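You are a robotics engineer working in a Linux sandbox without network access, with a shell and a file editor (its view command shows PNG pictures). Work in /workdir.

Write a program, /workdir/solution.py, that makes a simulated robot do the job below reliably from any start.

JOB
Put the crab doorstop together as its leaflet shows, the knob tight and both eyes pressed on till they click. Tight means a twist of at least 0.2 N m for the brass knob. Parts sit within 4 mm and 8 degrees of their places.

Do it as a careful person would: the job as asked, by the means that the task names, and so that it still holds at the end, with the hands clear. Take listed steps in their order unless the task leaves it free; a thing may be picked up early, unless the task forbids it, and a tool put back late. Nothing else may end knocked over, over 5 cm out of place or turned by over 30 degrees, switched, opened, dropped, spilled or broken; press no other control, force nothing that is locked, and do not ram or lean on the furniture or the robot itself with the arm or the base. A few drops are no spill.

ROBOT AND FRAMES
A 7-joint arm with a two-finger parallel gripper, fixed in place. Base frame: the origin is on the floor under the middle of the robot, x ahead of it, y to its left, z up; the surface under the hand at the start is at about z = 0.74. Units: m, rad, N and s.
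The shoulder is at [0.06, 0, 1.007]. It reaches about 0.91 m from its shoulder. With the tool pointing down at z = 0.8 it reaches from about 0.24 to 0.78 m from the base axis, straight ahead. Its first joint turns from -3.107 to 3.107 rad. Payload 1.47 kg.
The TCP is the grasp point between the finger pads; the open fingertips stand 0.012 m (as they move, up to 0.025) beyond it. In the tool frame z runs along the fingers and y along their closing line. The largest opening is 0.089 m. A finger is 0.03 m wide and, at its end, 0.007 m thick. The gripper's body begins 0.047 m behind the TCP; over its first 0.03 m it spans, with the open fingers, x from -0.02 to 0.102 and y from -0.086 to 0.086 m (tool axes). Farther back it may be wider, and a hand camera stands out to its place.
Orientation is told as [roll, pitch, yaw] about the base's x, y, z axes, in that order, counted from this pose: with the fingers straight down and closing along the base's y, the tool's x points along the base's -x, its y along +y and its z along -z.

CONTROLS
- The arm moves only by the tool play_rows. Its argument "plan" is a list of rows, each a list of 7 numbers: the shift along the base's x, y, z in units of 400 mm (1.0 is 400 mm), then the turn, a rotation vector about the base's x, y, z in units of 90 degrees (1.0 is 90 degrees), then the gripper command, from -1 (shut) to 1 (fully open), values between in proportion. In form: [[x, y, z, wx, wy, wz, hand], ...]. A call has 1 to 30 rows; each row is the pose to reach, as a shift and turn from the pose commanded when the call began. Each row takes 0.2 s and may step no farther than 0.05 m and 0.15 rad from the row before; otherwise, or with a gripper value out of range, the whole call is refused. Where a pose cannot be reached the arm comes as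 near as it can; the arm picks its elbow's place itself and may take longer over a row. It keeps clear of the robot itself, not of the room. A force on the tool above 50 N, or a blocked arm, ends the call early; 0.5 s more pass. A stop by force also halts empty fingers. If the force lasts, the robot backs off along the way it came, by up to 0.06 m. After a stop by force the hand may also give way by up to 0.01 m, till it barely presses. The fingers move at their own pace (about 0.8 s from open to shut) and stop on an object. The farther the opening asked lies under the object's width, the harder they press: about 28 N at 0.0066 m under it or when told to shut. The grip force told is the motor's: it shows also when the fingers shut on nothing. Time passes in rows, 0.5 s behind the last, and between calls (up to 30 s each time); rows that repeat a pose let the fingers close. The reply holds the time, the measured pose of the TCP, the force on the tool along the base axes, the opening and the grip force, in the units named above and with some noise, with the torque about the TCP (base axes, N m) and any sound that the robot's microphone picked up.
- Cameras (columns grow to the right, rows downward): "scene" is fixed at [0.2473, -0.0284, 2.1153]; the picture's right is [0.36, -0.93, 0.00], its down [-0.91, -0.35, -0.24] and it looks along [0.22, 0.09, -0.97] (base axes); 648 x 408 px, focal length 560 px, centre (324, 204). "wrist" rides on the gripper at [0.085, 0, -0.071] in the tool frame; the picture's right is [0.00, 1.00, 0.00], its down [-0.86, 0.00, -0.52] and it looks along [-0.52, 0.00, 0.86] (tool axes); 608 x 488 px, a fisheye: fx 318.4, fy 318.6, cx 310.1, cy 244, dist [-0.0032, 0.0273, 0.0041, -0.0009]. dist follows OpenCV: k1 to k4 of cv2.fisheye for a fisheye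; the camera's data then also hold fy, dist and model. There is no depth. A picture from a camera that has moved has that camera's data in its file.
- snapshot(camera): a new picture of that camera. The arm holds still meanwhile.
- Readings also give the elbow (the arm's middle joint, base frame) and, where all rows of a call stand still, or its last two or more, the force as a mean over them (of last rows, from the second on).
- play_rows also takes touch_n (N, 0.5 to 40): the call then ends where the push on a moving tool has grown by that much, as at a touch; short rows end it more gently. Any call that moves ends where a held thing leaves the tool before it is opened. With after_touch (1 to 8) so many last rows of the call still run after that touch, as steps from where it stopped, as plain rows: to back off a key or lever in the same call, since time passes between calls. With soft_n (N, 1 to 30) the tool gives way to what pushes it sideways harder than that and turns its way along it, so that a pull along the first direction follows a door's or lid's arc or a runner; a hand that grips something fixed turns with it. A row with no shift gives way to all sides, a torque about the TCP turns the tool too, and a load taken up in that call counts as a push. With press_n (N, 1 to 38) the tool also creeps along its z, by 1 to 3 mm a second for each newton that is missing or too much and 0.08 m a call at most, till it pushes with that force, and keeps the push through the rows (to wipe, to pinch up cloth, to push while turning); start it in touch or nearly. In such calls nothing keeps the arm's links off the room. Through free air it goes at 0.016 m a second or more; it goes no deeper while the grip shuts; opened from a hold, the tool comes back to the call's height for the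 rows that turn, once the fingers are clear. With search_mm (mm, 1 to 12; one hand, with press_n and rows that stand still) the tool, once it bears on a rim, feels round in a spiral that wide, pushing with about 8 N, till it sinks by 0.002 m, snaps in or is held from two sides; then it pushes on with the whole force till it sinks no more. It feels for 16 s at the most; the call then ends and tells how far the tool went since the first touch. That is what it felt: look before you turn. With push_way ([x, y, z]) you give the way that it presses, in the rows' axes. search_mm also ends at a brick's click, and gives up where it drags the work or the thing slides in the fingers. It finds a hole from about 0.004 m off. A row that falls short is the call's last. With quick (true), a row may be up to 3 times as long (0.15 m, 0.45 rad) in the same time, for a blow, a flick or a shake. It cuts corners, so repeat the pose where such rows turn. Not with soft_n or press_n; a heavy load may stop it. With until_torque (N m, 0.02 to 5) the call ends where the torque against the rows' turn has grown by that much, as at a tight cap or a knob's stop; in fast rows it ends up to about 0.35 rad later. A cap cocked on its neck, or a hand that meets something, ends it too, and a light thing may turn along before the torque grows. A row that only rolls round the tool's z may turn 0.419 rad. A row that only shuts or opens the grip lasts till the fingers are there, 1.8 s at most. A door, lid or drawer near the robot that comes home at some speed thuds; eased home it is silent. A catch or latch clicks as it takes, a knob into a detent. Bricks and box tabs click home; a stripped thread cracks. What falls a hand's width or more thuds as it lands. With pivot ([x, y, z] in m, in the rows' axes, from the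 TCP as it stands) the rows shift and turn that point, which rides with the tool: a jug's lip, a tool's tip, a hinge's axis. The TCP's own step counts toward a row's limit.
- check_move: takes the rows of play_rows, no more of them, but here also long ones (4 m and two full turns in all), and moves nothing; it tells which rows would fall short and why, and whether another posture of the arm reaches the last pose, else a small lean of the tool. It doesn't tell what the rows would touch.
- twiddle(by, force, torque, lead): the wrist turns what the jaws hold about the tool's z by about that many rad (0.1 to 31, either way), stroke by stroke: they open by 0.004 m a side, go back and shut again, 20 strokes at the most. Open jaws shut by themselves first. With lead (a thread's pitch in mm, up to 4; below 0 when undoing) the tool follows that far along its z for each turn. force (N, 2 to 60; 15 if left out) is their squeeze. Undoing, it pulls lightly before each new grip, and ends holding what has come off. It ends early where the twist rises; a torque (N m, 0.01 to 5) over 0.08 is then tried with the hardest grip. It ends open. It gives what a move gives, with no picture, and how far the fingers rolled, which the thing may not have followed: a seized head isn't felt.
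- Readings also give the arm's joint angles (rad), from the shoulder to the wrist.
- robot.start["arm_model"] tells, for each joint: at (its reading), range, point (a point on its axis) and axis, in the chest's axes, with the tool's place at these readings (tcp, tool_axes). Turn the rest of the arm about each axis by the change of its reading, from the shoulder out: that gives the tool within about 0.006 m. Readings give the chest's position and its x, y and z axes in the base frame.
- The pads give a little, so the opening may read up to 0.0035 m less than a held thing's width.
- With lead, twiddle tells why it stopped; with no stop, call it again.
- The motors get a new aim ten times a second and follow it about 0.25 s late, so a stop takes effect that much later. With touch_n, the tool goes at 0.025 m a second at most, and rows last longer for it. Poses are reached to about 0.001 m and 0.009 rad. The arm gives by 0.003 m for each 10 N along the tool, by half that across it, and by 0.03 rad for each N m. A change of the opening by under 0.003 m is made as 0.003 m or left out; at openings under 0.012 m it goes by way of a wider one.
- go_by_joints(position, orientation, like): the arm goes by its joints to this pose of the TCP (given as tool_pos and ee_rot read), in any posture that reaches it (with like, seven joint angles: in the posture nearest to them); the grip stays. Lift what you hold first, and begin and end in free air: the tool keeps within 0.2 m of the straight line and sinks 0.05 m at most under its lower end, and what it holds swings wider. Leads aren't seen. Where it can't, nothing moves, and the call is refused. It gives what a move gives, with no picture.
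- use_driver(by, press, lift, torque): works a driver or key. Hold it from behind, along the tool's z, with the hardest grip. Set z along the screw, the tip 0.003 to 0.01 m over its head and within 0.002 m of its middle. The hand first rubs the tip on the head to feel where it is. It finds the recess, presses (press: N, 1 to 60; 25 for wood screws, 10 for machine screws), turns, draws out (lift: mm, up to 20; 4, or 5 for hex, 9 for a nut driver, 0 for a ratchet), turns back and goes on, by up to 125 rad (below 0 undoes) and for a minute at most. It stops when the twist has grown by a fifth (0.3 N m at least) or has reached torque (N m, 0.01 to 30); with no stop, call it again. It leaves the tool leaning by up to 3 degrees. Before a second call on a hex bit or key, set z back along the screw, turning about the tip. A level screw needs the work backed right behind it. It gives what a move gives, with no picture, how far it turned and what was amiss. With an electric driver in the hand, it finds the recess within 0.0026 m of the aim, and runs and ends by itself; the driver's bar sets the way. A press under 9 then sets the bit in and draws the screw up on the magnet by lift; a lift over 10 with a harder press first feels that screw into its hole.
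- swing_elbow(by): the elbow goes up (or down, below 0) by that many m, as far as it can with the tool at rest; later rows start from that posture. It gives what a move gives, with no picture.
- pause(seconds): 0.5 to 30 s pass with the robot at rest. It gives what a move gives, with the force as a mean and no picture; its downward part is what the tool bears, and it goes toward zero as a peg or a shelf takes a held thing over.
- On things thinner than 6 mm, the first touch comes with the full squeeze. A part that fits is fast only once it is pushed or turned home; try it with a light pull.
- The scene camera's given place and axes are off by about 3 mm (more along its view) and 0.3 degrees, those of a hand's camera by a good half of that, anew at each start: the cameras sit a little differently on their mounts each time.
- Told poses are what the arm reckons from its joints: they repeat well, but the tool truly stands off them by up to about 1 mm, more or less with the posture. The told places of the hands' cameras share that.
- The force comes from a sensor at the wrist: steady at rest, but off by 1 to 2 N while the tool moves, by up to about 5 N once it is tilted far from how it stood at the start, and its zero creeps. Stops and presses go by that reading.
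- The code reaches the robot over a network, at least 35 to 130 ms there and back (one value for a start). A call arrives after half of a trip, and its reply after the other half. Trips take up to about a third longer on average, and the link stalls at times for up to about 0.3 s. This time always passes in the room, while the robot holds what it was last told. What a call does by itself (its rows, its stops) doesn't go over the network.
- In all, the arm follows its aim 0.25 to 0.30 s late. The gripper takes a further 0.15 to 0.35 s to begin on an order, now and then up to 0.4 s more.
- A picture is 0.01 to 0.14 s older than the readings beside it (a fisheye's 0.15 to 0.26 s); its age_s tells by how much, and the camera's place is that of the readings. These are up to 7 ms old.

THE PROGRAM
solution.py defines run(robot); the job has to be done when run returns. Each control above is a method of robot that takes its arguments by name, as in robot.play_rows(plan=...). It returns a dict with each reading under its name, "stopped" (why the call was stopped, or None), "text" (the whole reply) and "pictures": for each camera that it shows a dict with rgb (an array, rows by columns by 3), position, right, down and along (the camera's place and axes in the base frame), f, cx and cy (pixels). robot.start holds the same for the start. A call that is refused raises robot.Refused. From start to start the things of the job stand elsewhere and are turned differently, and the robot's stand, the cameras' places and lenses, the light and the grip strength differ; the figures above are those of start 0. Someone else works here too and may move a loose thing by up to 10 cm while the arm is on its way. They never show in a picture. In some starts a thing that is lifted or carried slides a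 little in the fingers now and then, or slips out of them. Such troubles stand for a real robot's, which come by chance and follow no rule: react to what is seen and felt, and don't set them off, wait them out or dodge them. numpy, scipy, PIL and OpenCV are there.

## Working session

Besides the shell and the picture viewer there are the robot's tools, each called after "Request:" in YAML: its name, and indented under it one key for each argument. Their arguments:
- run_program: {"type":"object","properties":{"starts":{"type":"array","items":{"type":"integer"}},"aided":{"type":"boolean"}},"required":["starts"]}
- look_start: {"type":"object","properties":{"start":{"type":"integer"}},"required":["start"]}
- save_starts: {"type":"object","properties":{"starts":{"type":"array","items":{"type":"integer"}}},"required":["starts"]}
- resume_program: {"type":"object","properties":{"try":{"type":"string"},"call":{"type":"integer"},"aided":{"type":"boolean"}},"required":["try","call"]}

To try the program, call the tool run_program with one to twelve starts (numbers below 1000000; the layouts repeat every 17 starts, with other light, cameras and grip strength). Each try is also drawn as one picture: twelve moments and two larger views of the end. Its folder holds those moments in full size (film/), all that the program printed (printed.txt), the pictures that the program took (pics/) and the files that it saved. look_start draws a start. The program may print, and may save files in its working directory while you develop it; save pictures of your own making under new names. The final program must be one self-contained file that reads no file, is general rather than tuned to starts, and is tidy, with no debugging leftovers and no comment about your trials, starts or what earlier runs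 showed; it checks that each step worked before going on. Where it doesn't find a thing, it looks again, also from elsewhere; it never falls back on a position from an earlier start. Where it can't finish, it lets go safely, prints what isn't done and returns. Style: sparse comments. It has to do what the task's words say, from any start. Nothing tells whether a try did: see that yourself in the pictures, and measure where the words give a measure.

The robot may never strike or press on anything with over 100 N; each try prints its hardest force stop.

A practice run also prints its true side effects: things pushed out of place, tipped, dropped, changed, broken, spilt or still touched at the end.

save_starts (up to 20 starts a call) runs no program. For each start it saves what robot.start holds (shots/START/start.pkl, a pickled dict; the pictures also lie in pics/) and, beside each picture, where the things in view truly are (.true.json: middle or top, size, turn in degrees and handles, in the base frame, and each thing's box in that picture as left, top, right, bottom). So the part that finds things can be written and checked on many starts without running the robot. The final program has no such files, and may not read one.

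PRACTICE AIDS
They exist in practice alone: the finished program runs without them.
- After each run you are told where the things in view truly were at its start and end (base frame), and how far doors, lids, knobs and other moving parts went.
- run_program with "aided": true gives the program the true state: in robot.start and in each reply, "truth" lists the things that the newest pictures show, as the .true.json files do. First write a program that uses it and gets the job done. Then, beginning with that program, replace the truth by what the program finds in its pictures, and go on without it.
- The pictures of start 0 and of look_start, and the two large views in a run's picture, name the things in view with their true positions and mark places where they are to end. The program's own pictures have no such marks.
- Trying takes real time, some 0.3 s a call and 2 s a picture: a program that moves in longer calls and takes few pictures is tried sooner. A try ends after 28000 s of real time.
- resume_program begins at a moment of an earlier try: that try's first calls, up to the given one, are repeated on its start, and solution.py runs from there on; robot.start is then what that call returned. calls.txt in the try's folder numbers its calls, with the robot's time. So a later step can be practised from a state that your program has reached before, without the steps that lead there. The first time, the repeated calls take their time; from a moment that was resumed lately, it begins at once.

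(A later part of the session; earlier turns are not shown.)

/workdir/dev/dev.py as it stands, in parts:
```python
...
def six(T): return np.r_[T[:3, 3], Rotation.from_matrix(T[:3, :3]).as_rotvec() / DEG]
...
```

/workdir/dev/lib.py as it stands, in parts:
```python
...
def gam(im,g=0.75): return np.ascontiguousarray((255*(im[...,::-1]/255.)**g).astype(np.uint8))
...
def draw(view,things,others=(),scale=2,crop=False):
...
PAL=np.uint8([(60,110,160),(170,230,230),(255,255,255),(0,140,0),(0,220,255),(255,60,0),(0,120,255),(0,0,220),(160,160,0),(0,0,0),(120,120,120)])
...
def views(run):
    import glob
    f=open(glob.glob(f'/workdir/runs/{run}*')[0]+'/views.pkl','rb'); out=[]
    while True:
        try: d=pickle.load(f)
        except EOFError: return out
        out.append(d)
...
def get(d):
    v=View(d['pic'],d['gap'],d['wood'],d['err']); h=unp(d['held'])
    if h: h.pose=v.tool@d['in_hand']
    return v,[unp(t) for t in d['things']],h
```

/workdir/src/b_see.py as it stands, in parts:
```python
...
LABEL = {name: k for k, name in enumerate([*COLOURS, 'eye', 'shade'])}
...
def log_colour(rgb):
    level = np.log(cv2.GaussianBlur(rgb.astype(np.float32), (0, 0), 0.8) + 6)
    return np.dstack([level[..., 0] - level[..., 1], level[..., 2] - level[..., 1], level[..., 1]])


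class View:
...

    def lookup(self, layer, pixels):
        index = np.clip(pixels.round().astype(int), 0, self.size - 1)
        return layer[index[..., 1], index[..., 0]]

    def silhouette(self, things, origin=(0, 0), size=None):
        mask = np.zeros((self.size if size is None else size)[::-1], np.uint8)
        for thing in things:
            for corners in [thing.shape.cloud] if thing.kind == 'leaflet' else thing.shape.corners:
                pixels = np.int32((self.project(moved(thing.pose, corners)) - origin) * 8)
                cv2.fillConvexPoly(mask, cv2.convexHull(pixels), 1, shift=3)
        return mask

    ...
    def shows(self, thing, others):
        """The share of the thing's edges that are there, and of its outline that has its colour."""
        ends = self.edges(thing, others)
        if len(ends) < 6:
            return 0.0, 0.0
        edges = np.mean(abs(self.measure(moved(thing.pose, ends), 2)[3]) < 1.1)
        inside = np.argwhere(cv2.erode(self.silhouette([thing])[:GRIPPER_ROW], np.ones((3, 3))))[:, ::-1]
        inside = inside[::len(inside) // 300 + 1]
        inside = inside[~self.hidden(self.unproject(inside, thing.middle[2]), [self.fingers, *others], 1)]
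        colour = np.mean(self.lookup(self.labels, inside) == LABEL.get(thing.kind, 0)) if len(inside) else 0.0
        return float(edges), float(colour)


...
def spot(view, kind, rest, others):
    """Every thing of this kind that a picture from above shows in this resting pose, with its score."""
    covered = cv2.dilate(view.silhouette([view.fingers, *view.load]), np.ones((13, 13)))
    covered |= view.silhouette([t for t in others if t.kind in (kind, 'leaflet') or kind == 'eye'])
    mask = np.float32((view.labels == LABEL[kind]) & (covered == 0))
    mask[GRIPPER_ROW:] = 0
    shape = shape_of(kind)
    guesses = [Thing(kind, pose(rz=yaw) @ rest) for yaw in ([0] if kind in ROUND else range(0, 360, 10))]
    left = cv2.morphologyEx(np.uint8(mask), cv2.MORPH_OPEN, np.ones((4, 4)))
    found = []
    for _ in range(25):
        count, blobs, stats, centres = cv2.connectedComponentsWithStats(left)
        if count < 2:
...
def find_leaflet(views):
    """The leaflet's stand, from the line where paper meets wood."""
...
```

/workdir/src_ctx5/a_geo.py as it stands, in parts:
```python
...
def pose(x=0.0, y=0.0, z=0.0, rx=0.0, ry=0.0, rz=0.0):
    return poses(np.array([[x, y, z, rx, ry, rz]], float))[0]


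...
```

```bash
cd /workdir; cat src/c_arm.py src/d_grip.py; sed -n 332,346p src/e_job.py; cat dev/lib.py dev/build.py dev/s.sh dev/inj.py
```

```text
# ---------------------------------------------------------------- moving

SHOULDER = np.array([60.0, 0.0, 267.0])
HOME = pose(450, 0, 260, rz=180) @ FINGERS_DOWN


def bearing(frame):
    return math.atan2(frame[1, 3], frame[0, 3] - SHOULDER[0]) / DEG


def unpack(tool):
    """Position, swing away from the vertical and yaw, unwrapped as the last joint needs it."""
    axis = np.cross((0, 0, -1), tool[:3, 2])
    swing = axis / (norm(axis) + 1e-12) * math.atan2(norm(axis), -tool[2, 2]) / DEG
    yaw = heading(pose(0, 0, 0, *-swing) @ tool @ FINGERS_DOWN)
    return np.r_[tool[:3, 3], swing[:2], bearing(tool) + (yaw - bearing(tool)) % 360]


def pack(state):
    return pose(*state[:5]) @ pose(rz=state[5]) @ FINGERS_DOWN


def between(start, end, step=45.0):
    """Tool poses from start to end, a row apart."""
    a, b = unpack(start), unpack(end)
    count = math.ceil(max(norm((b - a)[:3]) / step, (norm((b - a)[3:5]) + abs(b - a)[5]) / 8, 1))
    return [pack(state) for state in np.linspace(a, b, count + 1)[1:]]


def batches(frames):
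    """As many rows at a time as turn the tool by less than half a turn."""
    return [frames[k:k + 21] for k in range(0, len(frames), 21)]


def wrist(tool):
    """Where the wrist's axes cross."""
    shoulder = moved(inv(tool), SHOULDER)
    return moved(tool, (*shoulder[:2] * 76 / norm(shoulder[:2]), -247))


def stretch(tool):
    """How far the wrist is from the shoulder; the straight arm spans 649."""
    return norm(wrist(tool) - SHOULDER)


def in_reach(tool):
    _, y, z = wrist(tool)
    return (abs(y) < 460 and z > 90 and 230 < stretch(tool) < 640 and 230 < stretch(backed(tool, 55)) < 645
            and 12 < unpack(tool)[5] - bearing(tool) < 348)


def drawn_in(tool):
    """The pose, moved towards the robot as far as the arm's length calls for."""
    while stretch(tool) > 645.5:
        tool = pose(*moved(pose(rz=bearing(tool)), (-1, 0, 0))) @ tool
    return tool


def aloft(tool):
    return drawn_in(raised(tool, max(0, 230 - tool[2, 3])))


class Arm:
    def __init__(self, robot):
        self.robot = robot
        self.opening = FULL_OPENING
        self.sounds = ''
        self.note(robot.start, True)

    def note(self, reading, rebase):
        """Takes in a reply. With rebase, later moves count from the measured pose."""
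        self.reading = reading
        self.sounds += str(reading.get('heard', ''))
        self.gap = reading['finger_gap'] * 1000
        self.tool = np.eye(4)
        self.tool[:3, :3] = Rotation.from_euler('xyz', reading['ee_rot']).as_matrix() @ FINGERS_DOWN[:3, :3]
        self.tool[:3, 3] = np.array(reading['tool_pos']) * 1000 - (0, 0, TABLE)
        if rebase:
            self.aim = self.tool

    def swing(self, tool):
        """Goes to a pose in free air by the joints, into an easy posture if there is a way."""
        goal = {'position': ((tool[:3, 3] + (0, 0, TABLE)) / 1000).tolist(),
                'orientation': Rotation.from_matrix((tool @ FINGERS_DOWN)[:3, :3]).as_euler('xyz').tolist()}
        for posture in ({'like': [bearing(tool) * DEG, -0.3, 0, 1.9, 0, 1.3, 0]}, {}):
            with contextlib.suppress(self.robot.Refused):
                return self.note(self.robot.go_by_joints(**goal, **posture), True)
        raise Trouble('the arm finds no way')

    def contorted(self):
        joints = np.array(self.reading['joint angles']) / DEG
        return abs(joints[0] - bearing(self.tool)) > 75 or joints[5] < -10

    def rest(self, seconds):
        self.note(self.robot.pause(seconds=seconds), True)

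    def plan(self, frames):
        return np.array([[*(frame[:3, 3] - self.aim[:3, 3]) / 400,
                          *Rotation.from_matrix(frame[:3, :3] @ self.aim[:3, :3].T).as_rotvec() / (90 * DEG),
                          2 * self.opening / FULL_OPENING - 1] for frame in frames]).tolist()

    def play(self, frames, **options):
        """Goes through these tool poses; tells whether it was stopped on the way."""
        for rows in batches(frames):
            reading = self.robot.play_rows(plan=self.plan(rows), **options)
            self.aim = rows[-1]
            stopped = bool(reading['stopped']) or 'out of reach' in reading['text']
            self.note(reading, stopped)
            if stopped:
                return True
        return False

    def follow(self, frames):
        if self.play(frames):
            raise Trouble(f"the arm stopped: {self.reading['stopped'] or 'out of reach'}")

    def glide(self, frames):
        """Follows these poses while the arm's posture allows it; tells whether it got through."""
        for rows in batches(frames):
            if 'fall short' in self.robot.check_move(plan=self.plan(rows))['text']:
                return False
            self.follow(rows)
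        return True

    def move(self, tool, step=45.0):
        self.follow(between(self.aim, tool, step))

    def steer(self, tool):
        """Moves, then corrects what the arm falls short by."""
        for _ in range(3):
            self.aim = self.tool
            self.follow(between(self.aim, tool, 15) + [tool])
            distance, angle = apart(self.tool, tool)
            if distance < 0.35 and angle < 0.35:
                break
        self.aim = self.tool

    def feel(self, tool, force, step=1.5):
        """Moves slowly; tells whether it met this force."""
        return self.play(between(self.aim, tool, step) + [tool], touch_n=force)

    def lift(self, height, limit):
        """Goes up; tells whether the tool came free with less than this pull."""
        return not self.feel(drawn_in(raised(self.aim, height)), limit, 5)

    def grip(self, opening):
        self.opening = min(opening, FULL_OPENING)
        self.play([self.aim] * 2)

    def press(self, force):
        """Pushes straight down, yielding sideways so that nothing jams."""
        self.play([self.aim] * 12, press_n=force, soft_n=1, push_way=[0, 0, -1])
        self.aim = self.tool

    def grope(self):
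        """Feels round for the pin under the held part; tells whether the part sank onto it."""
        self.play([self.aim] * 12, press_n=6, search_mm=5, push_way=[0, 0, -1])
        self.aim = self.tool
        return 'sank' in self.reading['text']

    def twist(self, angle, torque):
        """Screws what is between the fingers; tells by how much, and whether it reached the torque."""
        rolled = 0.0
        while abs(angle - rolled) > 1:
            rest = float(np.clip(angle - rolled, -31, 31))
            self.note(self.robot.twiddle(by=rest, lead=math.copysign(THREAD_PITCH, angle), torque=torque), True)
            self.opening = self.gap
            text = self.reading['text']
            step = float(re.search(r'fingers rolled: (\S+)', text)[1])
            rolled += step
            if 'stopped:' in text or abs(step) < 0.5:
                return rolled, 'rose to the torque' in text
        return rolled, False


# ---------------------------------------------------------------- grips

# Where a limb can be pinched: across its faces (x, z), and across its edges (x, z, slope, width).
FACE_SITES = {'leg': [(24, 7), (41, 19), (55, 30), (68, 19), (79, -4)],
              'paddle': [(24, 7), (46, 12), (59, -7), (72, 10), (60, 20)],
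              'pincer': [(24, 7), (48, -6), (52, 28), (74, 2), (70, 34)]}
EDGE_SITES = {'leg': [(37.5, 14, -43, 11.5), (41.5, 18.5, -43, 11.7), (77.5, -2, 14, 10.5), (65, 20, 47, 14.5),
                      (19, 7, 90, 14)],
              'paddle': [(64, 13, -43, 40.5), (60, 6, 88, 44), (19, 7, 90, 14)],
              'pincer': [(78, 25.5, -31, 57.3), (66, 14, -41, 56.5), (58, 13, 95, 58), (18, 7, 90, 14)]}
# How far the fingertips go past a site, and how far it is off the pads' middle.
BITES = [(12, 0), (8, 0), (4.5, 0)] + [(depth, side * (15 - depth)) for depth in (7, 4.5, 3, 1.5) for side in (1, -1)]


class Grip:
    """The tool's pose in a part's frame. The less awkward, the better it holds."""

    def __init__(self, frame, width, room, awkward):
        self.pose, self.width, self.opening, self.awkward = frame, width, width + room, awkward

    def handy(self, frame):
        """Whether the hand points down enough and is above the table, with the part at this pose."""
        tool = frame @ self.pose
        shapes = hand_shapes(round(self.width))[0], *hand_shapes(round(self.opening))
        return tool[2, 2] < -0.37 and all((shape.cloud @ tool[2, :3]).min() + tool[2, 3] > least
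                                          for shape, least in zip(shapes, (0.7, 0, 7)))

    def clears(self, part):
        """Whether the fingers get round the part and meet it only with their pads."""
        tool = part.pose @ self.pose
        return all(clearance(hand(tool, gap), [part], 0) > -0.3 for gap in (self.width + 3, self.opening))


def top_grip(point, floor, width, room, yaw, lean):
    """The hand round a point of an upright part, the lowest fingertip corner at a given height."""
    depth, sin, cos = point[2] - floor, abs(math.sin(lean * DEG)), math.cos(lean * DEG)
    inset = min(15, depth / (2 * sin + 1e-9))
    back = (depth - inset * sin) / cos
    return Grip(pose(*point, rz=yaw) @ FINGERS_DOWN @ pose(ry=lean)
                @ pose(np.sign(lean) * (15 - inset), 0, back - fingertip(width)), width, room, abs(lean))


@functools.cache
def grips(kind):
    """Ways to take an upright part, the best first."""
    if kind in LIMBS:
        return [top_grip((34, 0, 12), 1, LIMBS[kind][0], 9, 0, lean) for lean in (0, -4, -7, -10, 8, 16, 24)]
    if kind == 'belly':
        return [top_grip((0, 0, 60), 47, 8, 14, yaw, 0) for yaw in (270, 180, 0)]
    if kind == 'shell':
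        return [top_grip((0, 0, 21), 12.5, width, 12, yaw, lean) for lean in (0, 7, 14, 21, 28, 35)
                for yaw, width in ((0, 38), (180, 38), (270, 52), (90, 52))]
    point, floor, width, room = ((0, 0, 14), 4.5, 31, 12) if kind == 'knob' else ((0, 0, 17), 3, 15.5, 9)
    return [top_grip(point, floor, width, room, 180 + yaw, lean) for lean in (0, 7, 14, 21, 28, 35, 42)
            for yaw in sorted(range(-150, 151, 30), key=abs)]


@functools.cache
def pinches(kind):
    """Ways to take a part from any side."""
    if kind in LIMBS:
        sites = [(pose(x, 0, z), LIMBS[kind][0]) for x, z in FACE_SITES[kind]]
        sites += [(pose(x, 0, z, ry=-slope) @ pose(rz=90), width) for x, z, slope, width in EDGE_SITES[kind]]
    elif kind in ROUND:
        height, width = (10.5, 31) if kind == 'knob' else (17.2, 15.5)
        sites = [(pose(z=height, rz=yaw), width) for yaw in range(0, 180, 30)]
    else:
        return []
    middle = shape_of(kind).cloud.mean(0)
    turns = [pose(ry=angle) @ pose(rz=flip) for angle in range(0, 360, 6) for flip in (0, 180)]
    bites = [(site, width, pose(-aside, 0, depth - fingertip(width)),
              0.4 * norm(site[:3, 3] - middle) + 0.5 * abs(aside) + 2 * (12 - depth))
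             for site, width in sites for depth, aside in BITES]
    return [Grip(site @ turn @ bite, width, 8, awkward) for site, width, bite, awkward in bites for turn in turns]


def turning_grips(kind, start, end):
    """The grips that can take a part from one pose to another, whatever its heading, the best first."""
    def cost(grip):
        return grip.awkward + max(180 - tilt(frame @ grip.pose) for frame in (start, end))

    if max(tilt(start), tilt(end)) < 30:
        yield from (grip for grip in grips(kind) if grip.handy(start) and grip.handy(end))
    handy = [grip for grip in pinches(kind) if grip.handy(start) and grip.handy(end)]
    yield from (grip for grip in sorted(handy, key=cost) if grip.clears(Thing(kind, start)))


def same_pinch(a, b):
    """Whether the fingers close on the same spot and along the same line at two poses of the tool."""
    return abs(a[:3, 1] @ b[:3, 1]) > 0.94 and norm(moved(a, (0, 0, 12)) - moved(b, (0, 0, 12))) < 18


def first(count, items):
    return list(itertools.islice(items, count))
            self.track_held(view)
        self.arm.steer(raised(frame @ inv(self.in_hand), 12))
        self.arm.feel(raised(frame @ inv(self.in_hand), -2), 3, 2)
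        self.check_hold()
        part = self.held
        self.let_go()
        part.pose = frame

    # ------------------------------------------------------------ making room

    def footprint(self, frame):
        """Per open limb seat, with the belly at this pose: the limb there and the hand that brings it."""
        return [(kind, [Thing(kind, frame @ seat), *hand(frame @ seat @ grips(kind)[0].pose, 23)])
                for kind, seat in self.open_steps() if kind in LIMBS]

import pickle,sys,time
exec(''.join(open('/workdir/src/'+f).read() for f in ('a_geo.py','b_see.py','c_arm.py','d_grip.py','e_job.py')),globals())
from mont import mont
np.set_printoptions(precision=2,suppress=True,linewidth=200)
def gam(im,g=0.75): return np.ascontiguousarray((255*(im[...,::-1]/255.)**g).astype(np.uint8))
def oldviews(run,tags,gap=89,err=np.eye(4)):
    L=pickle.load(open(f'/workdir/runs/{run}/log.pkl','rb'))
    wood=np.median(log_colour(L[0][2]['pictures']['wrist']['rgb'])[60:290,150:460,:2].reshape(-1,2),0)
    return [View(r['pictures']['wrist'],gap,wood,err) for t,c,r in L if t in tags],[r.get('truth') for t,c,r in L if t in tags]
def draw(view,things,others=(),scale=2,crop=False):
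    im=cv2.resize(gam(view.rgb),None,fx=scale,fy=scale,interpolation=cv2.INTER_CUBIC); A=[]
    for t in things:
        e=view.edges(t,[o for o in list(others)+list(things) if o is not t])
        if not len(e): continue
        e=moved(t.pose,e); off=view.measure(e,2)[3]; uv=view.project(np.array([[.8,.2],[.5,.5],[.2,.8]])@e); A.append(uv.reshape(-1,2))
        for qs,o in zip((uv+.5)*scale-.5,off):
            for q in qs: cv2.circle(im,tuple(int(x) for x in q.round()),1 if scale>2 else 0,(0,255,0) if abs(o)<1.1 else (255,0,255),-1)
    if crop and A:
        A=np.vstack(A); a=np.maximum(A.min(0)-12,0)*scale; b=(A.max(0)+12)*scale; im=im[int(a[1]):int(b[1]),int(a[0]):int(b[0])]
    return im
PAL=np.uint8([(60,110,160),(170,230,230),(255,255,255),(0,140,0),(0,220,255),(255,60,0),(0,120,255),(0,0,220),(160,160,0),(0,0,0),(120,120,120)])
TN={'walking leg':'leg','swimming paddle':'paddle','pincer':'pincer','carapace':'shell','brass knob':'knob','crab eye':'eye','crab belly':'belly'}
OFFLINE=True
exec(open('/workdir/dev/dev.py').read(),globals())
def views(run):
    import glob
    f=open(glob.glob(f'/workdir/runs/{run}*')[0]+'/views.pkl','rb'); out=[]
    while True:
        try: d=pickle.load(f)
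        except EOFError: return out
        out.append(d)
def unp(t):
    if t is None: return None
    x=Thing(t[0],t[1]); x.seat=t[2]; return x
def get(d):
    v=View(d['pic'],d['gap'],d['wood'],d['err']); h=unp(d['held'])
    if h: h.pose=v.tool@d['in_hand']
    return v,[unp(t) for t in d['things']],h
import sys
s=''.join(open('/workdir/src/'+f).read() for f in ('a_geo.py','b_see.py','c_arm.py','d_grip.py','e_job.py'))
for extra in sys.argv[1:]: s+='\n\n'+open(f'/workdir/dev/{extra}.py').read()
open('/workdir/solution.py','w').write(s); compile(s,'solution.py','exec'); print(len(s.split('\n')),'lines')
#!/bin/bash
# summary of a run's traces
for d in /workdir/runs/$1*; do echo "== $(basename $d)"; grep -E "INJECT|TROUBLE|Traceback|Error|shift|slide_belly|seek|J7|SHORT|REFUSED|cpu|out of reach|search_mm|-> False" $d/trace.txt | grep -v "injected slip" | sed -E 's/grip\((w[0-9.]+,awk[0-9]+),[^)]*\)/\1/; s/\.[0-9]+([],])/\1/g; s/the arm stopped: stopped in row [0-9]+: //; s/; the commanded.*//; s/play_rows \{.press_n.: 6.*touch:/search/; s/ +/ /g' | cut -c1-${2:-110} | head -${3:-30}; tail -1 $d/printed.txt | cut -c1-90; done
# fault injection: lets the held part fall during a carry
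import zlib
_play = Arm.play; _init = Job.__init__
def _jinit(self, robot):
    _init(self, robot); _S['job'] = self
    rng = np.random.default_rng(zlib.crc32(robot.start['pictures']['wrist']['rgb'].tobytes()))
    _S['rng'] = rng; _S['picks'] = 0; _S['drops'] = set(rng.choice(np.arange(1, 15), 3, replace=False).tolist()); _S['armed'] = False
Job.__init__ = _jinit
_mount = Job.mount
def mount(self, kind, seat):
    _S['picks'] += 1; _S['armed'] = _S['picks'] in _S['drops']
    return _mount(self, kind, seat)
Job.mount = mount
def play(self, frames, **o):
    j = _S['job']
    if _S['armed'] and j and j.held and not o and len(frames) > 2:
        _S['armed'] = False
        k = int(_S['rng'].integers(1, len(frames) + 1)); _play(self, frames[:k])
        say('INJECT drop', short(j.held.at(self.tool @ j.in_hand)))
        self.opening = self.gap + 14; _play(self, [self.aim] * 3); self.opening = 0; _play(self, [self.aim] * 3)
        self.reading = dict(self.reading, stopped='injected slip'); return True
    return _play(self, frames, **o)
Arm.play = play
```

```bash
cd /workdir; cp -r src src_ctx6; cat dev/dev.py; ls runs | tail -12; grep -n "TROUBLE\|recognise\|view 5[0-9]\|v5[0-9]" runs/020_start10/trace.txt | cut -c1-160 | tail -40
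```

```text
# dev logging: trace.txt, views.pkl
import pickle, time, traceback, os
np.set_printoptions(precision=2, suppress=True, linewidth=220)
_T = open('trace.txt', 'w') if not globals().get('OFFLINE') else None
_S = {'n': 0, 'job': None, 'depth': 0, 'clock': 0, 'calls': 0}
def say(*a):
    if _T: print(f"[{_S['calls']:3d} {_S['clock']:5.0f}]" + ' ' * _S['depth'], *a, file=_T, flush=True)
    else: print(*a)
def six(T): return np.r_[T[:3, 3], Rotation.from_matrix(T[:3, :3]).as_rotvec() / DEG]
def short(a):
    if isinstance(a, Thing): return f'{a.kind}{six(a.pose).round(1).tolist()}'.replace(' ', '')
    if isinstance(a, np.ndarray) and a.shape == (4, 4): return str(six(a).round(1).tolist()).replace(' ', '')
    if isinstance(a, Grip): return f'grip(w{a.width},awk{a.awkward:.0f},{short(a.pose)})'
    if isinstance(a, (str, int, bool)): return str(a)
    if isinstance(a, float): return f'{a:.2f}'
    return ''
def traced(cls, name):
    f = getattr(cls, name)
    def g(self, *a, **k):
        say(name, *map(short, a)); _S['depth'] += 1
        try:
            r = f(self, *a, **k)
            if r is not None and short(r): say('->', short(r))
            return r
        except Trouble as e:
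            if not hasattr(e, 'said'): e.said = 1; say('TROUBLE', e)
            raise
        finally: _S['depth'] -= 1
    setattr(cls, name, g)
for _n in TRACED if 'TRACED' in globals() else 'begin survey mount pick shift lower confirm tighten press_home recover set_down slide_belly look_round lose'.split():
    if hasattr(Job, _n): traced(Job, _n)
_look, _locate, _find_parts, _cal, _seek = Job.look, locate, Job.find_parts, calibrate, seek
def seek(views, kind, near, others):
    r = _seek(views, kind, near, others); say('seek', kind, near, 'v', getattr(views[0], 'n', ''), short(r) or 'NONE', r and np.array([tilt(r.pose), *[v.shows(r, others)[0] for v in views]])); return r
def _pack(t): return (t.kind, t.pose.copy(), t.seat) if t else None
def look(self, tool=None):
    v = _look(self, tool); v.n = _S['n']; _S['n'] += 1
    if _T:
        with open('views.pkl', 'ab') as f:
            pickle.dump(dict(pic=_S['pic'], gap=self.arm.gap, wood=self.wood, err=self.mount_error, things=[_pack(t) for t in self.things()],
                             held=_pack(self.held), in_hand=self.in_hand, truth=_S.get('truth'), call=_S['calls'], joints=self.arm.reading['joint angles']), f)
    return v
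Job.look = look
def locate(view, thing, others, spread, about=None, **k):
    r = _locate(view, thing, others, spread, about, **k)
    import sys
    who = sys._getframe(1).f_code.co_name
    if who == 'recognise': who = sys._getframe(2).f_code.co_name
    if who not in ('spot', 'still_there', 'calibrate', '<listcomp>'):
        ab = pose(*thing.pose[:3, 3], rz=heading(thing.pose)) if about is None else about
        say(f"v{getattr(view, 'n', '')} {who} {short(r)} d", six(inv(ab) @ r.pose @ inv(thing.pose) @ ab), 'shows', np.array(view.shows(r, others)), len(view.edges(r, others)))
    return r
def calibrate(views, belly):
    e, b = _cal(views, belly); say('mount error', six(e), 'belly', six(b)); return e, b
def find_parts(self, views):
    _find_parts(self, views); say('found', ' '.join(short(t) for t in self.things() if t.seat is None))
Job.find_parts = find_parts
_grip = Arm.grip
def grip(self, opening):
    _grip(self, opening)
    if opening == 0: say('shut on %.1f' % self.gap)
Arm.grip = grip
class _Robot:
    def __init__(s, r): s._r = r; s.start = r.start; s.Refused = r.Refused
    def __getattr__(s, n):
        f = getattr(s._r, n)
        def g(**k):
            try: r = f(**k)
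            except s.Refused as e: say('REFUSED', n, e); raise
            if n == 'check_move':
                if 'fall short' in r['text']: say('SHORT', r['text'][:150])
                return r
            _S['calls'] += 1; _S['clock'] = r.get('clock', _S['clock'])
            if n == 'snapshot': _S['pic'] = r['pictures'][k['camera']]; _S['truth'] = r.get('truth')
            extra = [l for l in r['text'].split('\n') if not l.startswith(('clock', 'tool_pos', 'ee_rot', 'ft_', 'finger_gap', 'grasp_force', 'joint', 'elbow', 'chest', 'mean force', 'taken', 'stops so far'))]
            opts = {a: b for a, b in k.items() if a not in ('plan', 'seconds', 'camera', 'position', 'orientation', 'like')}
            if n == 'go_by_joints': extra.append(str(r['joint angles']))
            if n == 'pause' and not extra: return r
            if extra or opts:
                say(n, opts, 'z %.1f' % (r['tool_pos'][2] * 1e3 - TABLE), 'F', np.array(r['ft_force']), 'Tz', r['ft_torque'][2], 'gap', r['finger_gap'], ' | '.join(extra).replace('the force on the tool changed by as much as was asked', 'touch').split('; the commanded pose')[0][:420])
            j = r.get('joint angles') or r.get('joint_angles')
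            if j is not None and abs(j[6]) > 3.05: say('J7', j)
            return r
        return g
_run = run
def run(robot):
    t = time.process_time()
    try: _run(_Robot(robot))
    except Exception:
        say(traceback.format_exc()); print(traceback.format_exc()[-600:])
    say('cpu', round(time.process_time() - t))
017_start5
017_start8
018_start1
019_start1
020_start10
020_start11
020_start12
020_start13
020_start14
020_start15
020_start16
020_start9
57:[102   174]   TROUBLE the arm stopped: injected slip
73:[135   235]   TROUBLE the walking leg has slipped from the fingers
123:[223   393]   TROUBLE the arm stopped: injected slip
154:[286   493]  v50 grasp leg[575.8,267.0,21.9,0.0,-0.0,172.4] d [-0.26  0.27 -0.06 -0.   -0.   -0.17] shows [1.   0.88] 17
160:[295   508]   v51 track_held leg[734.2,95.2,44.2,-0.0,-0.3,62.3] d [ 0.81 -0.05  0.17 -0.01 -0.25  0.06] shows [0.93 0.89] 28
161:[295   508]   v51 track_crab belly[709.5,38.5,0.1,0.0,-0.0,-89.8] d [ 0.32 -0.38  0.07  0.    0.    0.01] shows [0.84 0.45] 130
164:[303   518]   v52 confirm leg[734.5,95.5,16.5,0.5,-0.4,61.9] d [ 0.33  0.25 -0.78  0.33 -0.61 -0.29] shows [1.   0.92] 16
166:[306   525]  v53 grasp paddle[571.7,232.3,22.0,0.0,-0.0,172.3] d [-0.44 -0.39  0.03 -0.   -0.01  0.59] shows [1.   0.91] 16
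172:[316   542]   v54 track_held paddle[749.2,72.1,43.5,0.1,-0.6,30.4] d [-0.    0.09  0.78  0.   -0.32  0.04] shows [0.82 0.76] 33
173:[316   542]   v54 track_crab belly[709.5,38.5,0.1,-0.0,-0.0,-89.7] d [ 0.02 -0.01  0.08  0.   -0.    0.06] shows [0.81 0.26] 122
174:[316   542]   v54 track_crab belly[709.5,38.5,0.1,-0.0,-0.0,-89.7] d [ 0.02 -0.01  0.08  0.   -0.    0.06] shows [0.81 0.25] 122
175:[316   542]   TROUBLE the crab is not where it was
179:[328   562]   v56 track_crab belly[709.2,39.1,0.6,0.0,-0.0,-89.8] d [-0.62 -0.29  0.56  0.    0.    0.01] shows [0.9  0.79] 128
183:[332   571]    v58 track_held paddle[750.8,216.6,27.4,-4.4,-15.0,-29.4] d [-0.28  0.04  0.4   0.02 -0.1  -0.15] shows [0.73 0.93] 33
184:[332   571]    v58 track_held paddle[751.0,216.5,27.5,-4.6,-16.1,-29.4] d [-0.2   0.04 -0.3   0.03 -1.21 -0.14] shows [0.79 0.91] 33
185:[332   571]    v58 track_held paddle[751.0,216.5,27.5,-4.7,-16.1,-29.4] d [-0.2   0.04 -0.3   0.04 -1.21 -0.14] shows [0.79 0.91] 33
189:[345   598]  v59 grasp paddle[750.5,217.0,1.9,-4.0,-15.1,-29.5] d [-0.53  0.19 -0.16 -0.   -0.01 -0.01] shows [0.84 0.99] 19
198:[354   618]   TROUBLE the crab is not where it was
218:[386   677]   TROUBLE the crab is not where it was
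237:[424   751]   TROUBLE the arm stopped: injected slip
286:[516   911]   TROUBLE the crab is not where it was
306:[552   974]   TROUBLE the crab is not where it was
327:[592  1056]   TROUBLE the crab is not where it was
347:[628  1121]   TROUBLE the crab is not where it was
367:[664  1187]   TROUBLE the crab is not where it was
388:[704  1267]   TROUBLE the crab is not where it was
408:[740  1330]   TROUBLE the crab is not where it was
428:[776  1394]   TROUBLE the crab is not where it was
455:[816  1472]   TROUBLE the crab is not where it was
475:[852  1536]   TROUBLE the crab is not where it was
495:[888  1601]   TROUBLE the crab is not where it was
519:[928  1679]   TROUBLE the crab is not where it was
539:[964  1742]   TROUBLE the crab is not where it was
559:[997  1803]   TROUBLE the crab is not where it was
```

```bash
cd /workdir/dev; cat > t30.py <<'E'
exec(open("lib.py").read())
V=views('020_start10')
ims=[]
for k in (51,54):
    v,T,h=get(V[k])
    b=[t for t in T if t.kind=='belly'][0]
    ims+= [gam(v.rgb), PAL[v.labels]]
    col=log_colour(v.rgb); m=v.silhouette([b])>0
    print(V[k]['wood'], np.bincount(v.labels[m],minlength=11))
cv2.imwrite('/tmp/a.png',np.vstack([np.hstack(ims[:2]),np.hstack(ims[2:])]))
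E
python t30.py
```

```text
[ 0.24 -0.39] [  107 23666 23208     2     0  3601     0     0     0  4568   468]
[ 0.24 -0.39] [   50 17071 35979     0     0  6405   274     0     0  5848   926]
```

View /tmp/a.png

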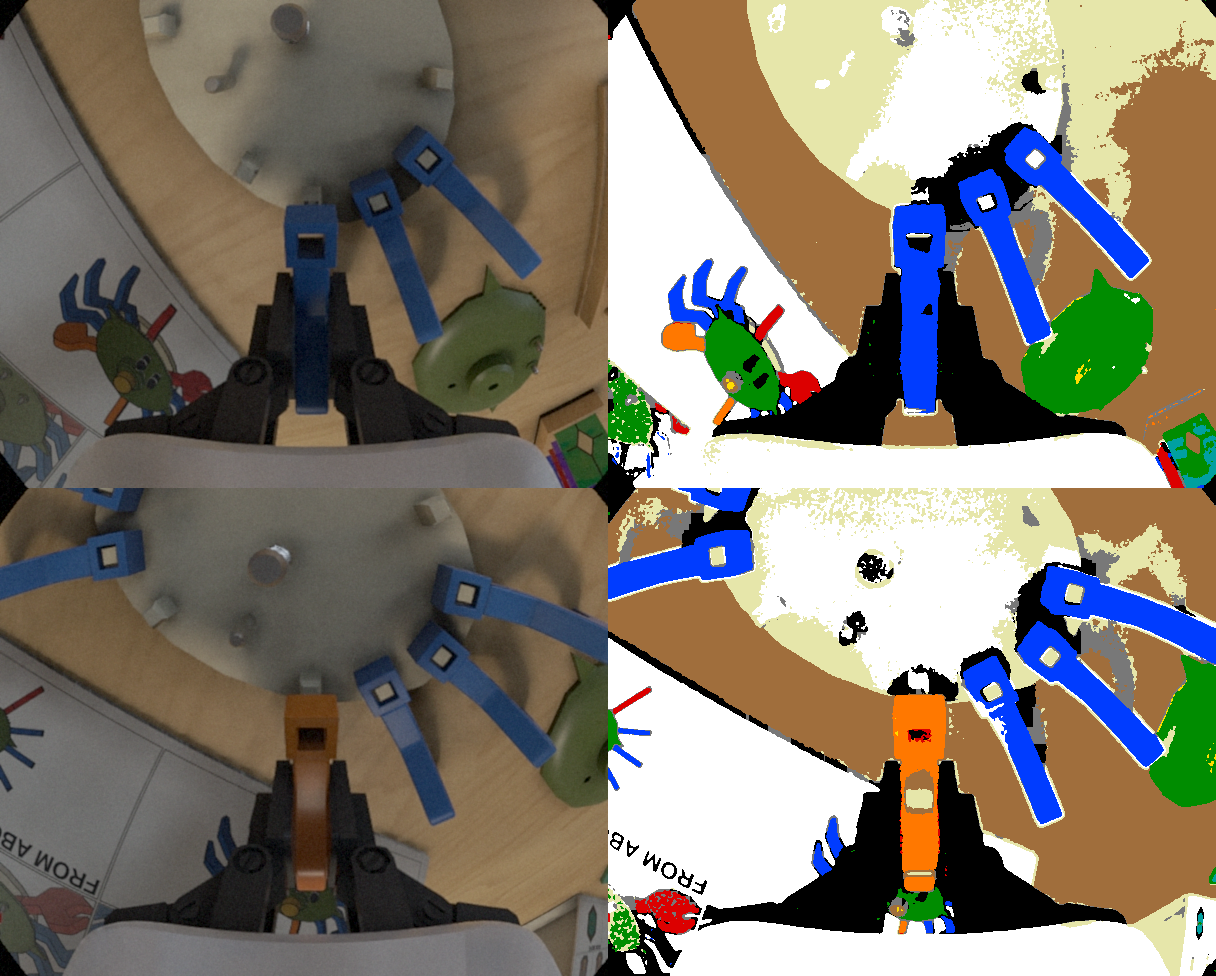

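```bash
cd /workdir; grep -vE "play_rows|go_by_joints|shut on|track_held|track_crab| lower|look_round" runs/020_start14/trace.txt | sed -E 's/grip\((w[0-9.]+,awk[0-9]+),[^)]*\)/\1/; s/\.[0-9]+([],])/\1/g; s/ +/ /g' | cut -c1-230 | sed -n 8,75p
```

```text
[ 31 68] INJECT drop leg[696,-19,101,-0,0,-115]
[ 33 72] TROUBLE the arm stopped: injected slip
[ 33 72] recover
[ 34 73] lose leg[696,-19,101,-0,0,-115]
[ 37 78] survey
[ 57 115] seek leg [690.82 -65.91 15. ] v 10 leg[700,-22,25,-41,93,-79] [91.5 0.8 0.89 0]
[ 57 115] found belly[719,39,0,0,-0,-90] leaflet[835,22,0,0,0,0] board[609,-206,0,0,0,174] board[624,336,0,-0,-0,-154] leg[609,-206,22,0,-0,173] leg[654,273,22,0,-0,-154] leg[594,399,22,-0,0,-154] leg[605,-241,22,0,0,174] leg[624,
[ 57 115] shift leg[700,-22,25,-41,93,-79] w10,awk40 [609,36,8,0,126,-126]
[ 57 115] pick leg[700,-22,25,-41,93,-79] w10,awk40
[ 60 126] v13 grasp leg[700,-22,25,-41,93,-79] d [ 0.14 -0.1 -0.06 0.02 -0.02 -0] shows [0.84 0] 73
[ 66 136] set_down [609,36,8,0,126,-126]
[ 73 147] shift leg[609,36,8,0,126,-126] w11,awk29 [602,42,1,-13,-3,-148]
[ 73 147] pick leg[609,36,8,0,126,-126] w11,awk29
[ 77 159] v15 grasp leg[609,35,8,1,126,-126] d [ 0.48 0.23 -0.12 0.01 -0.02 -0] shows [0.81 0] 68
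[ 83 168] set_down [602,42,1,-13,-3,-148]
[ 93 186] pick leg[602,42,1,-13,-3,-148] w12,awk0
[ 99 204] v17 grasp leg[602,41,1,-13,-3,-148] d [ 0.7 0.87 -0.04 -0. 0. 0] shows [1. 0] 20
[105 214] mount leg [59,-23,16,0,0,-25]
[114 229] confirm leg[697,-19,15,-0,-0,-115] [59,-23,16,0,0,-25]
[116 230] v19 confirm leg[696,-20,14,-1,-1,-115] d [ 1.19 0.04 -1.17 0.69 -1.2 -0] shows [0.94 0] 18
[116 230] pick leg[654,273,22,0,-0,-154] w12,awk0
[119 237] v20 grasp leg[654,273,21,-0,-0,-154] d [-0.29 0.22 -0.08 0. -0. 0] shows [1. 0] 17
[125 248] mount leg [-59,-23,16,-0,-0,-155]
[133 263] confirm leg[696,98,16,-0,-0,114] [-59,-23,16,-0,-0,-155]
[135 264] v22 confirm leg[696,98,15,0,0,114] d [ 0.25 -0.09 -0.98 0.32 -0. -0] shows [0.95 0] 20
[135 264] pick leg[609,-206,22,0,-0,173] w12,awk0
[138 270] v23 grasp leg[609,-207,21,0,0,173] d [-0.3 1.1 -0.09 0. -0. 0] shows [0.94 0] 17
[144 280] mount leg [67,1,16,0,0,2]
[153 295] confirm leg[720,-27,16,0,-0,-87] [67,1,16,0,0,2]
[155 297] v25 confirm leg[720,-27,16,0,-0,-88] d [ 0.57 0.02 0.18 0.31 0.72 -0] shows [0.95 0] 19
[155 297] pick leg[624,336,22,0,0,-154] w12,awk0
[158 303] v26 grasp leg[624,336,21,-0,-0,-154] d [-0.18 0.25 -0.06 0. -0. -0] shows [1. 0] 12
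[164 312] mount leg [-67,1,16,0,0,178]
[173 329] confirm leg[721,106,16,-0,0,87] [-67,1,16,0,0,178]
[175 330] v28 confirm leg[720,106,15,0,0,87] d [ 0.07 0.28 -0.42 0.2 -0.06 -0] shows [1. 0] 19
[175 330] pick leg[605,-241,22,0,0,174] w12,awk0
[178 336] v29 grasp leg[605,-242,21,0,0,173] d [-0.33 0.84 -0.07 0. -0. -0] shows [1. 0] 14
[184 346] mount leg [57,25,16,0,0,28]
[185 349] INJECT drop leg[693,-101,101,0,0,-116]
[187 352] TROUBLE the arm stopped: injected slip
[187 352] recover
[188 353] lose leg[693,-101,100,0,0,-116]
[191 359] survey
[209 389] seek leg [ 703.31 -115.65 15. ] v 33 leg[723,-75,5,-8,-7,-119] [9.25 0.63 0.55 0.7 ]
[209 389] found belly[719,39,0,0,-0,-90] leaflet[835,23,0,0,0,0] board[609,-206,0,0,0,174] board[624,336,0,-0,-0,-154] leg[594,399,22,-0,0,-154] paddle[609,367,22,-0,-0,-154] paddle[601,-276,22,0,0,174] pincer[639,304,22,0,0,-154]
[209 389] shift leg[723,-75,5,-8,-7,-119] w12,awk10 [717,-169,1,-11,-6,-119]
[209 389] pick leg[723,-75,5,-8,-7,-119] w12,awk10
[212 398] v36 grasp leg[723,-74,5,-8,-7,-119] d [-0. -0.22 -0. -0. -0. 0] shows [0. 0.] 3
[212 398] v36 grasp leg[723,-74,5,-8,-7,-119] d [-0. -0.22 -0.01 -0. -0.01 0] shows [0. 0.] 3
[212 398] lose leg[723,-75,5,-8,-7,-119]
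[212 398] TROUBLE the walking leg is not where it was
[212 398] recover
[215 404] survey
[235 439] seek leg [ 703.21 -116.58 15. ] v 40 leg[722,-74,1,-11,-6,-119] [10.5 0. 0.8 0]
[235 439] found belly[719,39,0,0,-0,-90] leaflet[836,23,0,0,0,0] board[609,-206,0,0,0,174] board[624,336,0,-0,-0,-154] leg[594,399,22,-0,0,-154] paddle[609,367,22,-0,-0,-154] paddle[601,-276,22,0,0,174] pincer[639,304,22,0,0,-154]
[235 439] shift leg[722,-74,1,-11,-6,-119] w12,awk26 [733,-153,1,-11,-6,-119]
[235 439] pick leg[722,-74,1,-11,-6,-119] w12,awk26
[238 448] v43 grasp leg[723,-73,1,-10,-6,-119] d [-0.93 -0.11 0. -0. 0. 0] shows [0. 0.] 4
[238 448] v43 grasp leg[723,-73,3,-9,-5,-119] d [-1.2 -0.12 1.45 -0.02 1.36 0.3 ] shows [0. 0.] 4
[238 448] lose leg[722,-74,1,-11,-6,-119]
[238 448] TROUBLE the walking leg is not where it was
[238 448] recover
[241 454] survey
[261 488] seek leg [ 703.21 -115.84 15. ] v 47 leg[722,-75,1,-10,-6,-118] [10.5 0. 0.66 0]
[261 488] found belly[719,39,0,0,-0,-90] leaflet[835,22,0,0,0,0] board[609,-206,0,0,0,174] board[624,336,0,-0,-0,-154] leg[594,399,22,-0,0,-154] paddle[609,367,22,-0,-0,-154] paddle[601,-276,22,0,0,174] pincer[639,304,22,0,0,-154]
[261 488] shift leg[722,-75,1,-10,-6,-118] w12,awk31 [733,-153,1,-10,-6,-118]
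[261 488] pick leg[722,-75,1,-10,-6,-118] w12,awk31
[264 498] v50 grasp leg[722,-73,1,-10,-6,-118] d [-0.97 -0.72 0.01 -0.01 0. 0] shows [0.92 0] 13
```

```bash
cd /workdir; grep -vE "play_rows|go_by_joints|shut on|track_held|track_crab| lower|look_round" runs/020_start14/trace.txt | sed -E 's/grip\((w[0-9.]+,awk[0-9]+),[^)]*\)/\1/; s/\.[0-9]+([],])/\1/g; s/ +/ /g' | cut -c1-170 | sed -n 76,112p; cd dev; cat > t31.py <<'E'
exec(open("lib.py").read())
V=views('020_start14')
ims=[]
for k in (33,34,35,36,43,50):
    v,T,h=get(V[k])
    ims+= [draw(v,[t for t in T if t.kind=='leg'],[],1)]
cv2.imwrite('/tmp/a.png',np.vstack([np.hstack(ims[:3]),np.hstack(ims[3:])]))
E
python t31.py
```

```text
[270 507] set_down [733,-153,1,-10,-6,-118]
[279 520] pick leg[733,-153,1,-10,-6,-118] w12,awk0
[282 524] v52 grasp leg[732,-153,1,-10,-6,-118] d [ 0.33 -0.2 -0.03 0. 0.01 0] shows [0.95 0] 20
[288 534] mount leg [57,25,16,0,0,28]
[289 536] INJECT drop leg[740,-59,99,-3,-0,-81]
[291 540] TROUBLE the arm stopped: injected slip
[291 540] recover
[292 541] lose leg[740,-58,99,-3,-0,-81]
[295 546] survey
[315 580] seek leg [752.02 -61.56 15. ] v 56 leg[721,-13,31,-72,63,-35] [93.7 0.86 0.82 0]
[315 580] found belly[719,39,0,0,-0,-90] leaflet[835,23,0,0,0,0] board[609,-206,0,0,0,174] board[624,336,0,-0,-0,-154] leg[594,399,22,-0,0,-154] paddle[609,367,22,-0,-0,-
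[315 580] shift leg[721,-13,31,-72,63,-35] w11,awk29 [610,47,8,-7,-125,125]
[315 580] pick leg[721,-13,31,-72,63,-35] w11,awk29
[318 590] v59 grasp leg[721,-12,31,-71,64,-37] d [-0.35 0.49 -0.04 0.02 -0.05 -2.1 ] shows [0.84 0] 56
[324 600] set_down [610,47,8,-7,-125,125]
[334 617] shift leg[610,47,8,-7,-125,125] w11,awk29 [607,36,1,16,-0,173]
[334 617] pick leg[610,47,8,-7,-125,125] w11,awk29
[337 624] v61 grasp leg[610,48,8,-7,-125,125] d [ 0.43 -0.49 -0.1 -0. -0.02 0] shows [0.79 0] 63
[343 633] set_down [607,36,1,16,-0,173]
[352 648] pick leg[607,36,1,16,-0,173] w12,awk0
[357 662] v63 grasp leg[607,35,1,16,-0,174] d [-0.29 0.66 -0.08 0. -0.01 0] shows [1. 0] 20
[363 672] mount leg [-57,25,16,0,0,152]
[372 688] confirm leg[745,96,16,-0,0,61] [-57,25,16,0,0,152]
[374 690] v65 confirm leg[745,96,15,-0,0,61] d [ 0.14 -0.37 -0.96 0.13 0.18 -0] shows [0.89 0] 18
[374 690] pick leg[594,399,22,-0,0,-154] w12,awk0
[377 697] v66 grasp leg[594,399,21,-0,-0,-155] d [ 0.08 -0.01 -0.09 0. -0. -0] shows [0.94 0] 16
[383 706] mount leg [57,25,16,0,0,28]
[417 760] TROUBLE the walking leg does not go on
[417 760] recover
[419 765] survey
[428 780] found belly[719,39,0,0,-0,-90] leaflet[835,22,0,0,0,0] board[609,-206,0,0,0,174] board[624,336,0,-0,-0,-154] paddle[609,367,22,-0,-0,-154] paddle[601,-276,22,0,
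[428 780] shift leg[744,-18,44,-0,0,-62] w12,awk0 [700,-184,1,2,-10,27]
[428 780] set_down [700,-184,1,2,-10,27]
[438 798] pick leg[700,-184,1,2,-10,27] w12,awk0
[445 816] v75 grasp leg[699,-185,1,2,-10,27] d [-1.54 -0.31 -0.09 0. -0.02 -0.2 ] shows [0.95 0] 20
[451 825] mount leg [57,25,16,0,0,28]
[488 888] TROUBLE the walking leg does not go on
```

View /tmp/a.png

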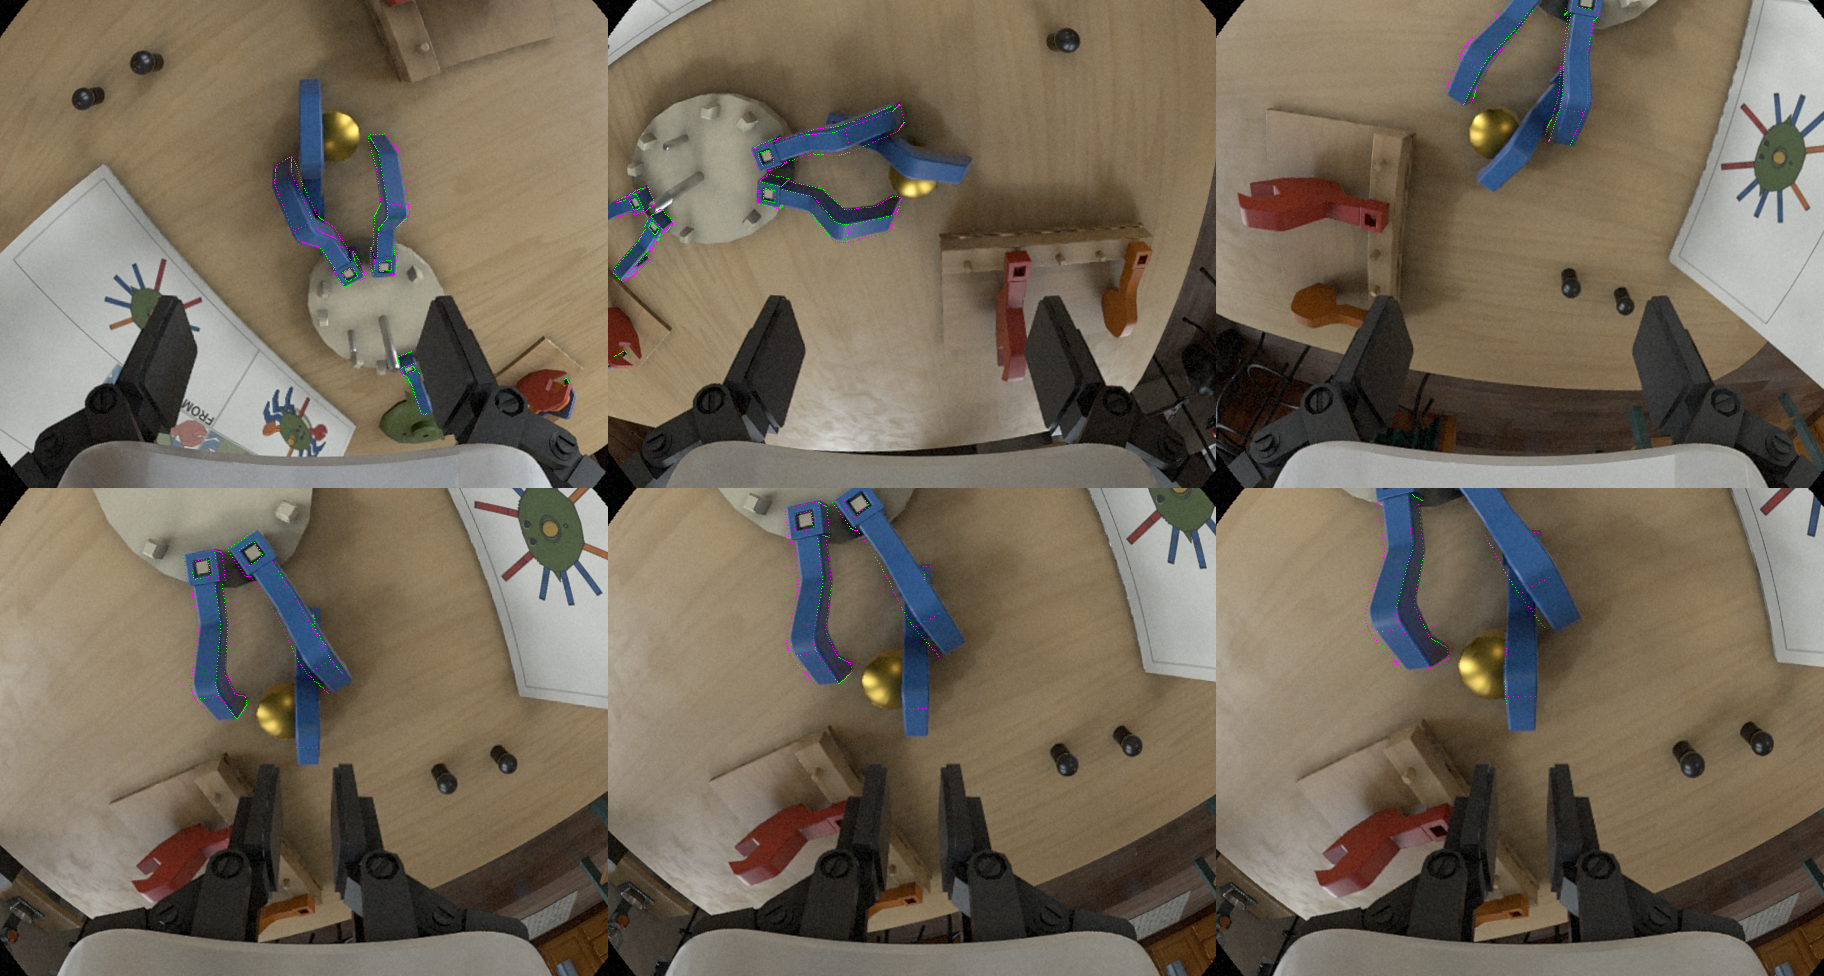

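```bash
cd /workdir/dev; python - <<'E'
import re
s=open('../src/b_see.py').read()
s=s.replace("""    def lookup(self, layer, pixels):
        index = np.clip(pixels.round()""","""    def coloured(self, kind):
        \"\"\"Where the picture has the kind's colour. In shadow, the belly is as grey as paper.\"\"\"
        return (self.labels == LABEL.get(kind, 0)) | ((self.labels == LABEL['paper']) & (kind == 'belly'))

    def lookup(self, layer, pixels):
        index = np.clip(pixels.round()""")
s=s.replace("np.mean(self.lookup(self.labels, inside) == LABEL.get(thing.kind, 0)) if len(inside) else 0.0","np.mean(self.lookup(self.coloured(thing.kind), inside)) if len(inside) else 0.0")
s=s.replace("mask = np.float32((view.labels == LABEL[kind]) & (covered == 0))","mask = np.float32(view.coloured(kind) & (covered == 0))")
open('../src/b_see.py','w').write(s)
E
cat > t32.py <<'E'
exec(open("lib.py").read())
import glob,os
locate=_locate
for d in sorted(glob.glob('/workdir/runs/0[12][0-9]_start*')):
    name=os.path.basename(d)
    if not name.startswith(('013','017','020')): continue
    V=views(name+'' ) if not name.endswith('start1') else None
    if V is None: continue
    vs=[get(V[k])[0] for k in range(3)]
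    for v in vs: v.frame=v.told@V[-1]['err']
    lf=find_leaflet(vs)
    hits=[h for v in vs for h in spot(v,'belly',pose(),[lf] if lf else [])]
    print(name,[(round(m,2),six(t.pose)[[0,1,5]].round().tolist()) for m,t in hits])
E
python t32.py
```

```text
013_start5 [(1.19, [720.0, 40.0, -90.0]), (1.13, [720.0, 40.0, -90.0]), (1.15, [720.0, 41.0, -90.0])]
013_start8 [(1.13, [720.0, 40.0, -90.0]), (1.1, [720.0, 40.0, -90.0]), (1.15, [720.0, 40.0, -90.0])]
013_start9 [(1.2, [722.0, 40.0, -90.0]), (1.15, [722.0, 41.0, -90.0]), (1.17, [721.0, 41.0, -90.0])]
017_start0 [(1.18, [719.0, 40.0, -90.0]), (1.14, [719.0, 40.0, -90.0]), (1.16, [719.0, 40.0, -90.0])]
017_start2 [(1.16, [720.0, 39.0, -90.0]), (1.05, [719.0, 39.0, -90.0]), (1.15, [720.0, 38.0, -90.0])]
017_start4 [(1.14, [720.0, 40.0, -90.0]), (1.09, [720.0, 40.0, -90.0]), (1.11, [720.0, 41.0, -90.0])]
017_start5 [(1.17, [720.0, 40.0, -90.0]), (1.13, [720.0, 40.0, -90.0]), (1.14, [720.0, 41.0, -90.0])]
017_start8 [(1.16, [720.0, 40.0, -90.0]), (1.12, [720.0, 40.0, -90.0]), (1.16, [720.0, 40.0, -90.0])]
020_start10 [(1.19, [720.0, 39.0, -90.0]), (1.21, [719.0, 40.0, -90.0]), (1.18, [720.0, 40.0, -90.0])]
020_start11 [(1.11, [720.0, 38.0, -90.0]), (1.09, [720.0, 39.0, -90.0]), (1.1, [720.0, 40.0, -90.0])]
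020_start12 [(1.2, [720.0, 39.0, -90.0]), (1.11, [719.0, 39.0, -90.0]), (1.19, [720.0, 39.0, -90.0])]
020_start13 [(1.18, [720.0, 39.0, -90.0]), (1.1, [720.0, 40.0, -90.0]), (1.2, [720.0, 40.0, -90.0])]
020_start14 [(1.21, [720.0, 39.0, -90.0]), (1.13, [720.0, 40.0, -90.0]), (1.19, [720.0, 39.0, -90.0])]
020_start15 [(1.19, [719.0, 39.0, -90.0]), (1.12, [719.0, 40.0, -90.0]), (1.21, [719.0, 40.0, -90.0])]
020_start16 [(1.17, [720.0, 40.0, -90.0]), (1.12, [719.0, 40.0, -90.0]), (1.12, [720.0, 40.0, -90.0])]
020_start9 [(1.21, [721.0, 39.0, -90.0]), (1.13, [722.0, 41.0, -90.0]), (1.14, [721.0, 41.0, -90.0])]
```

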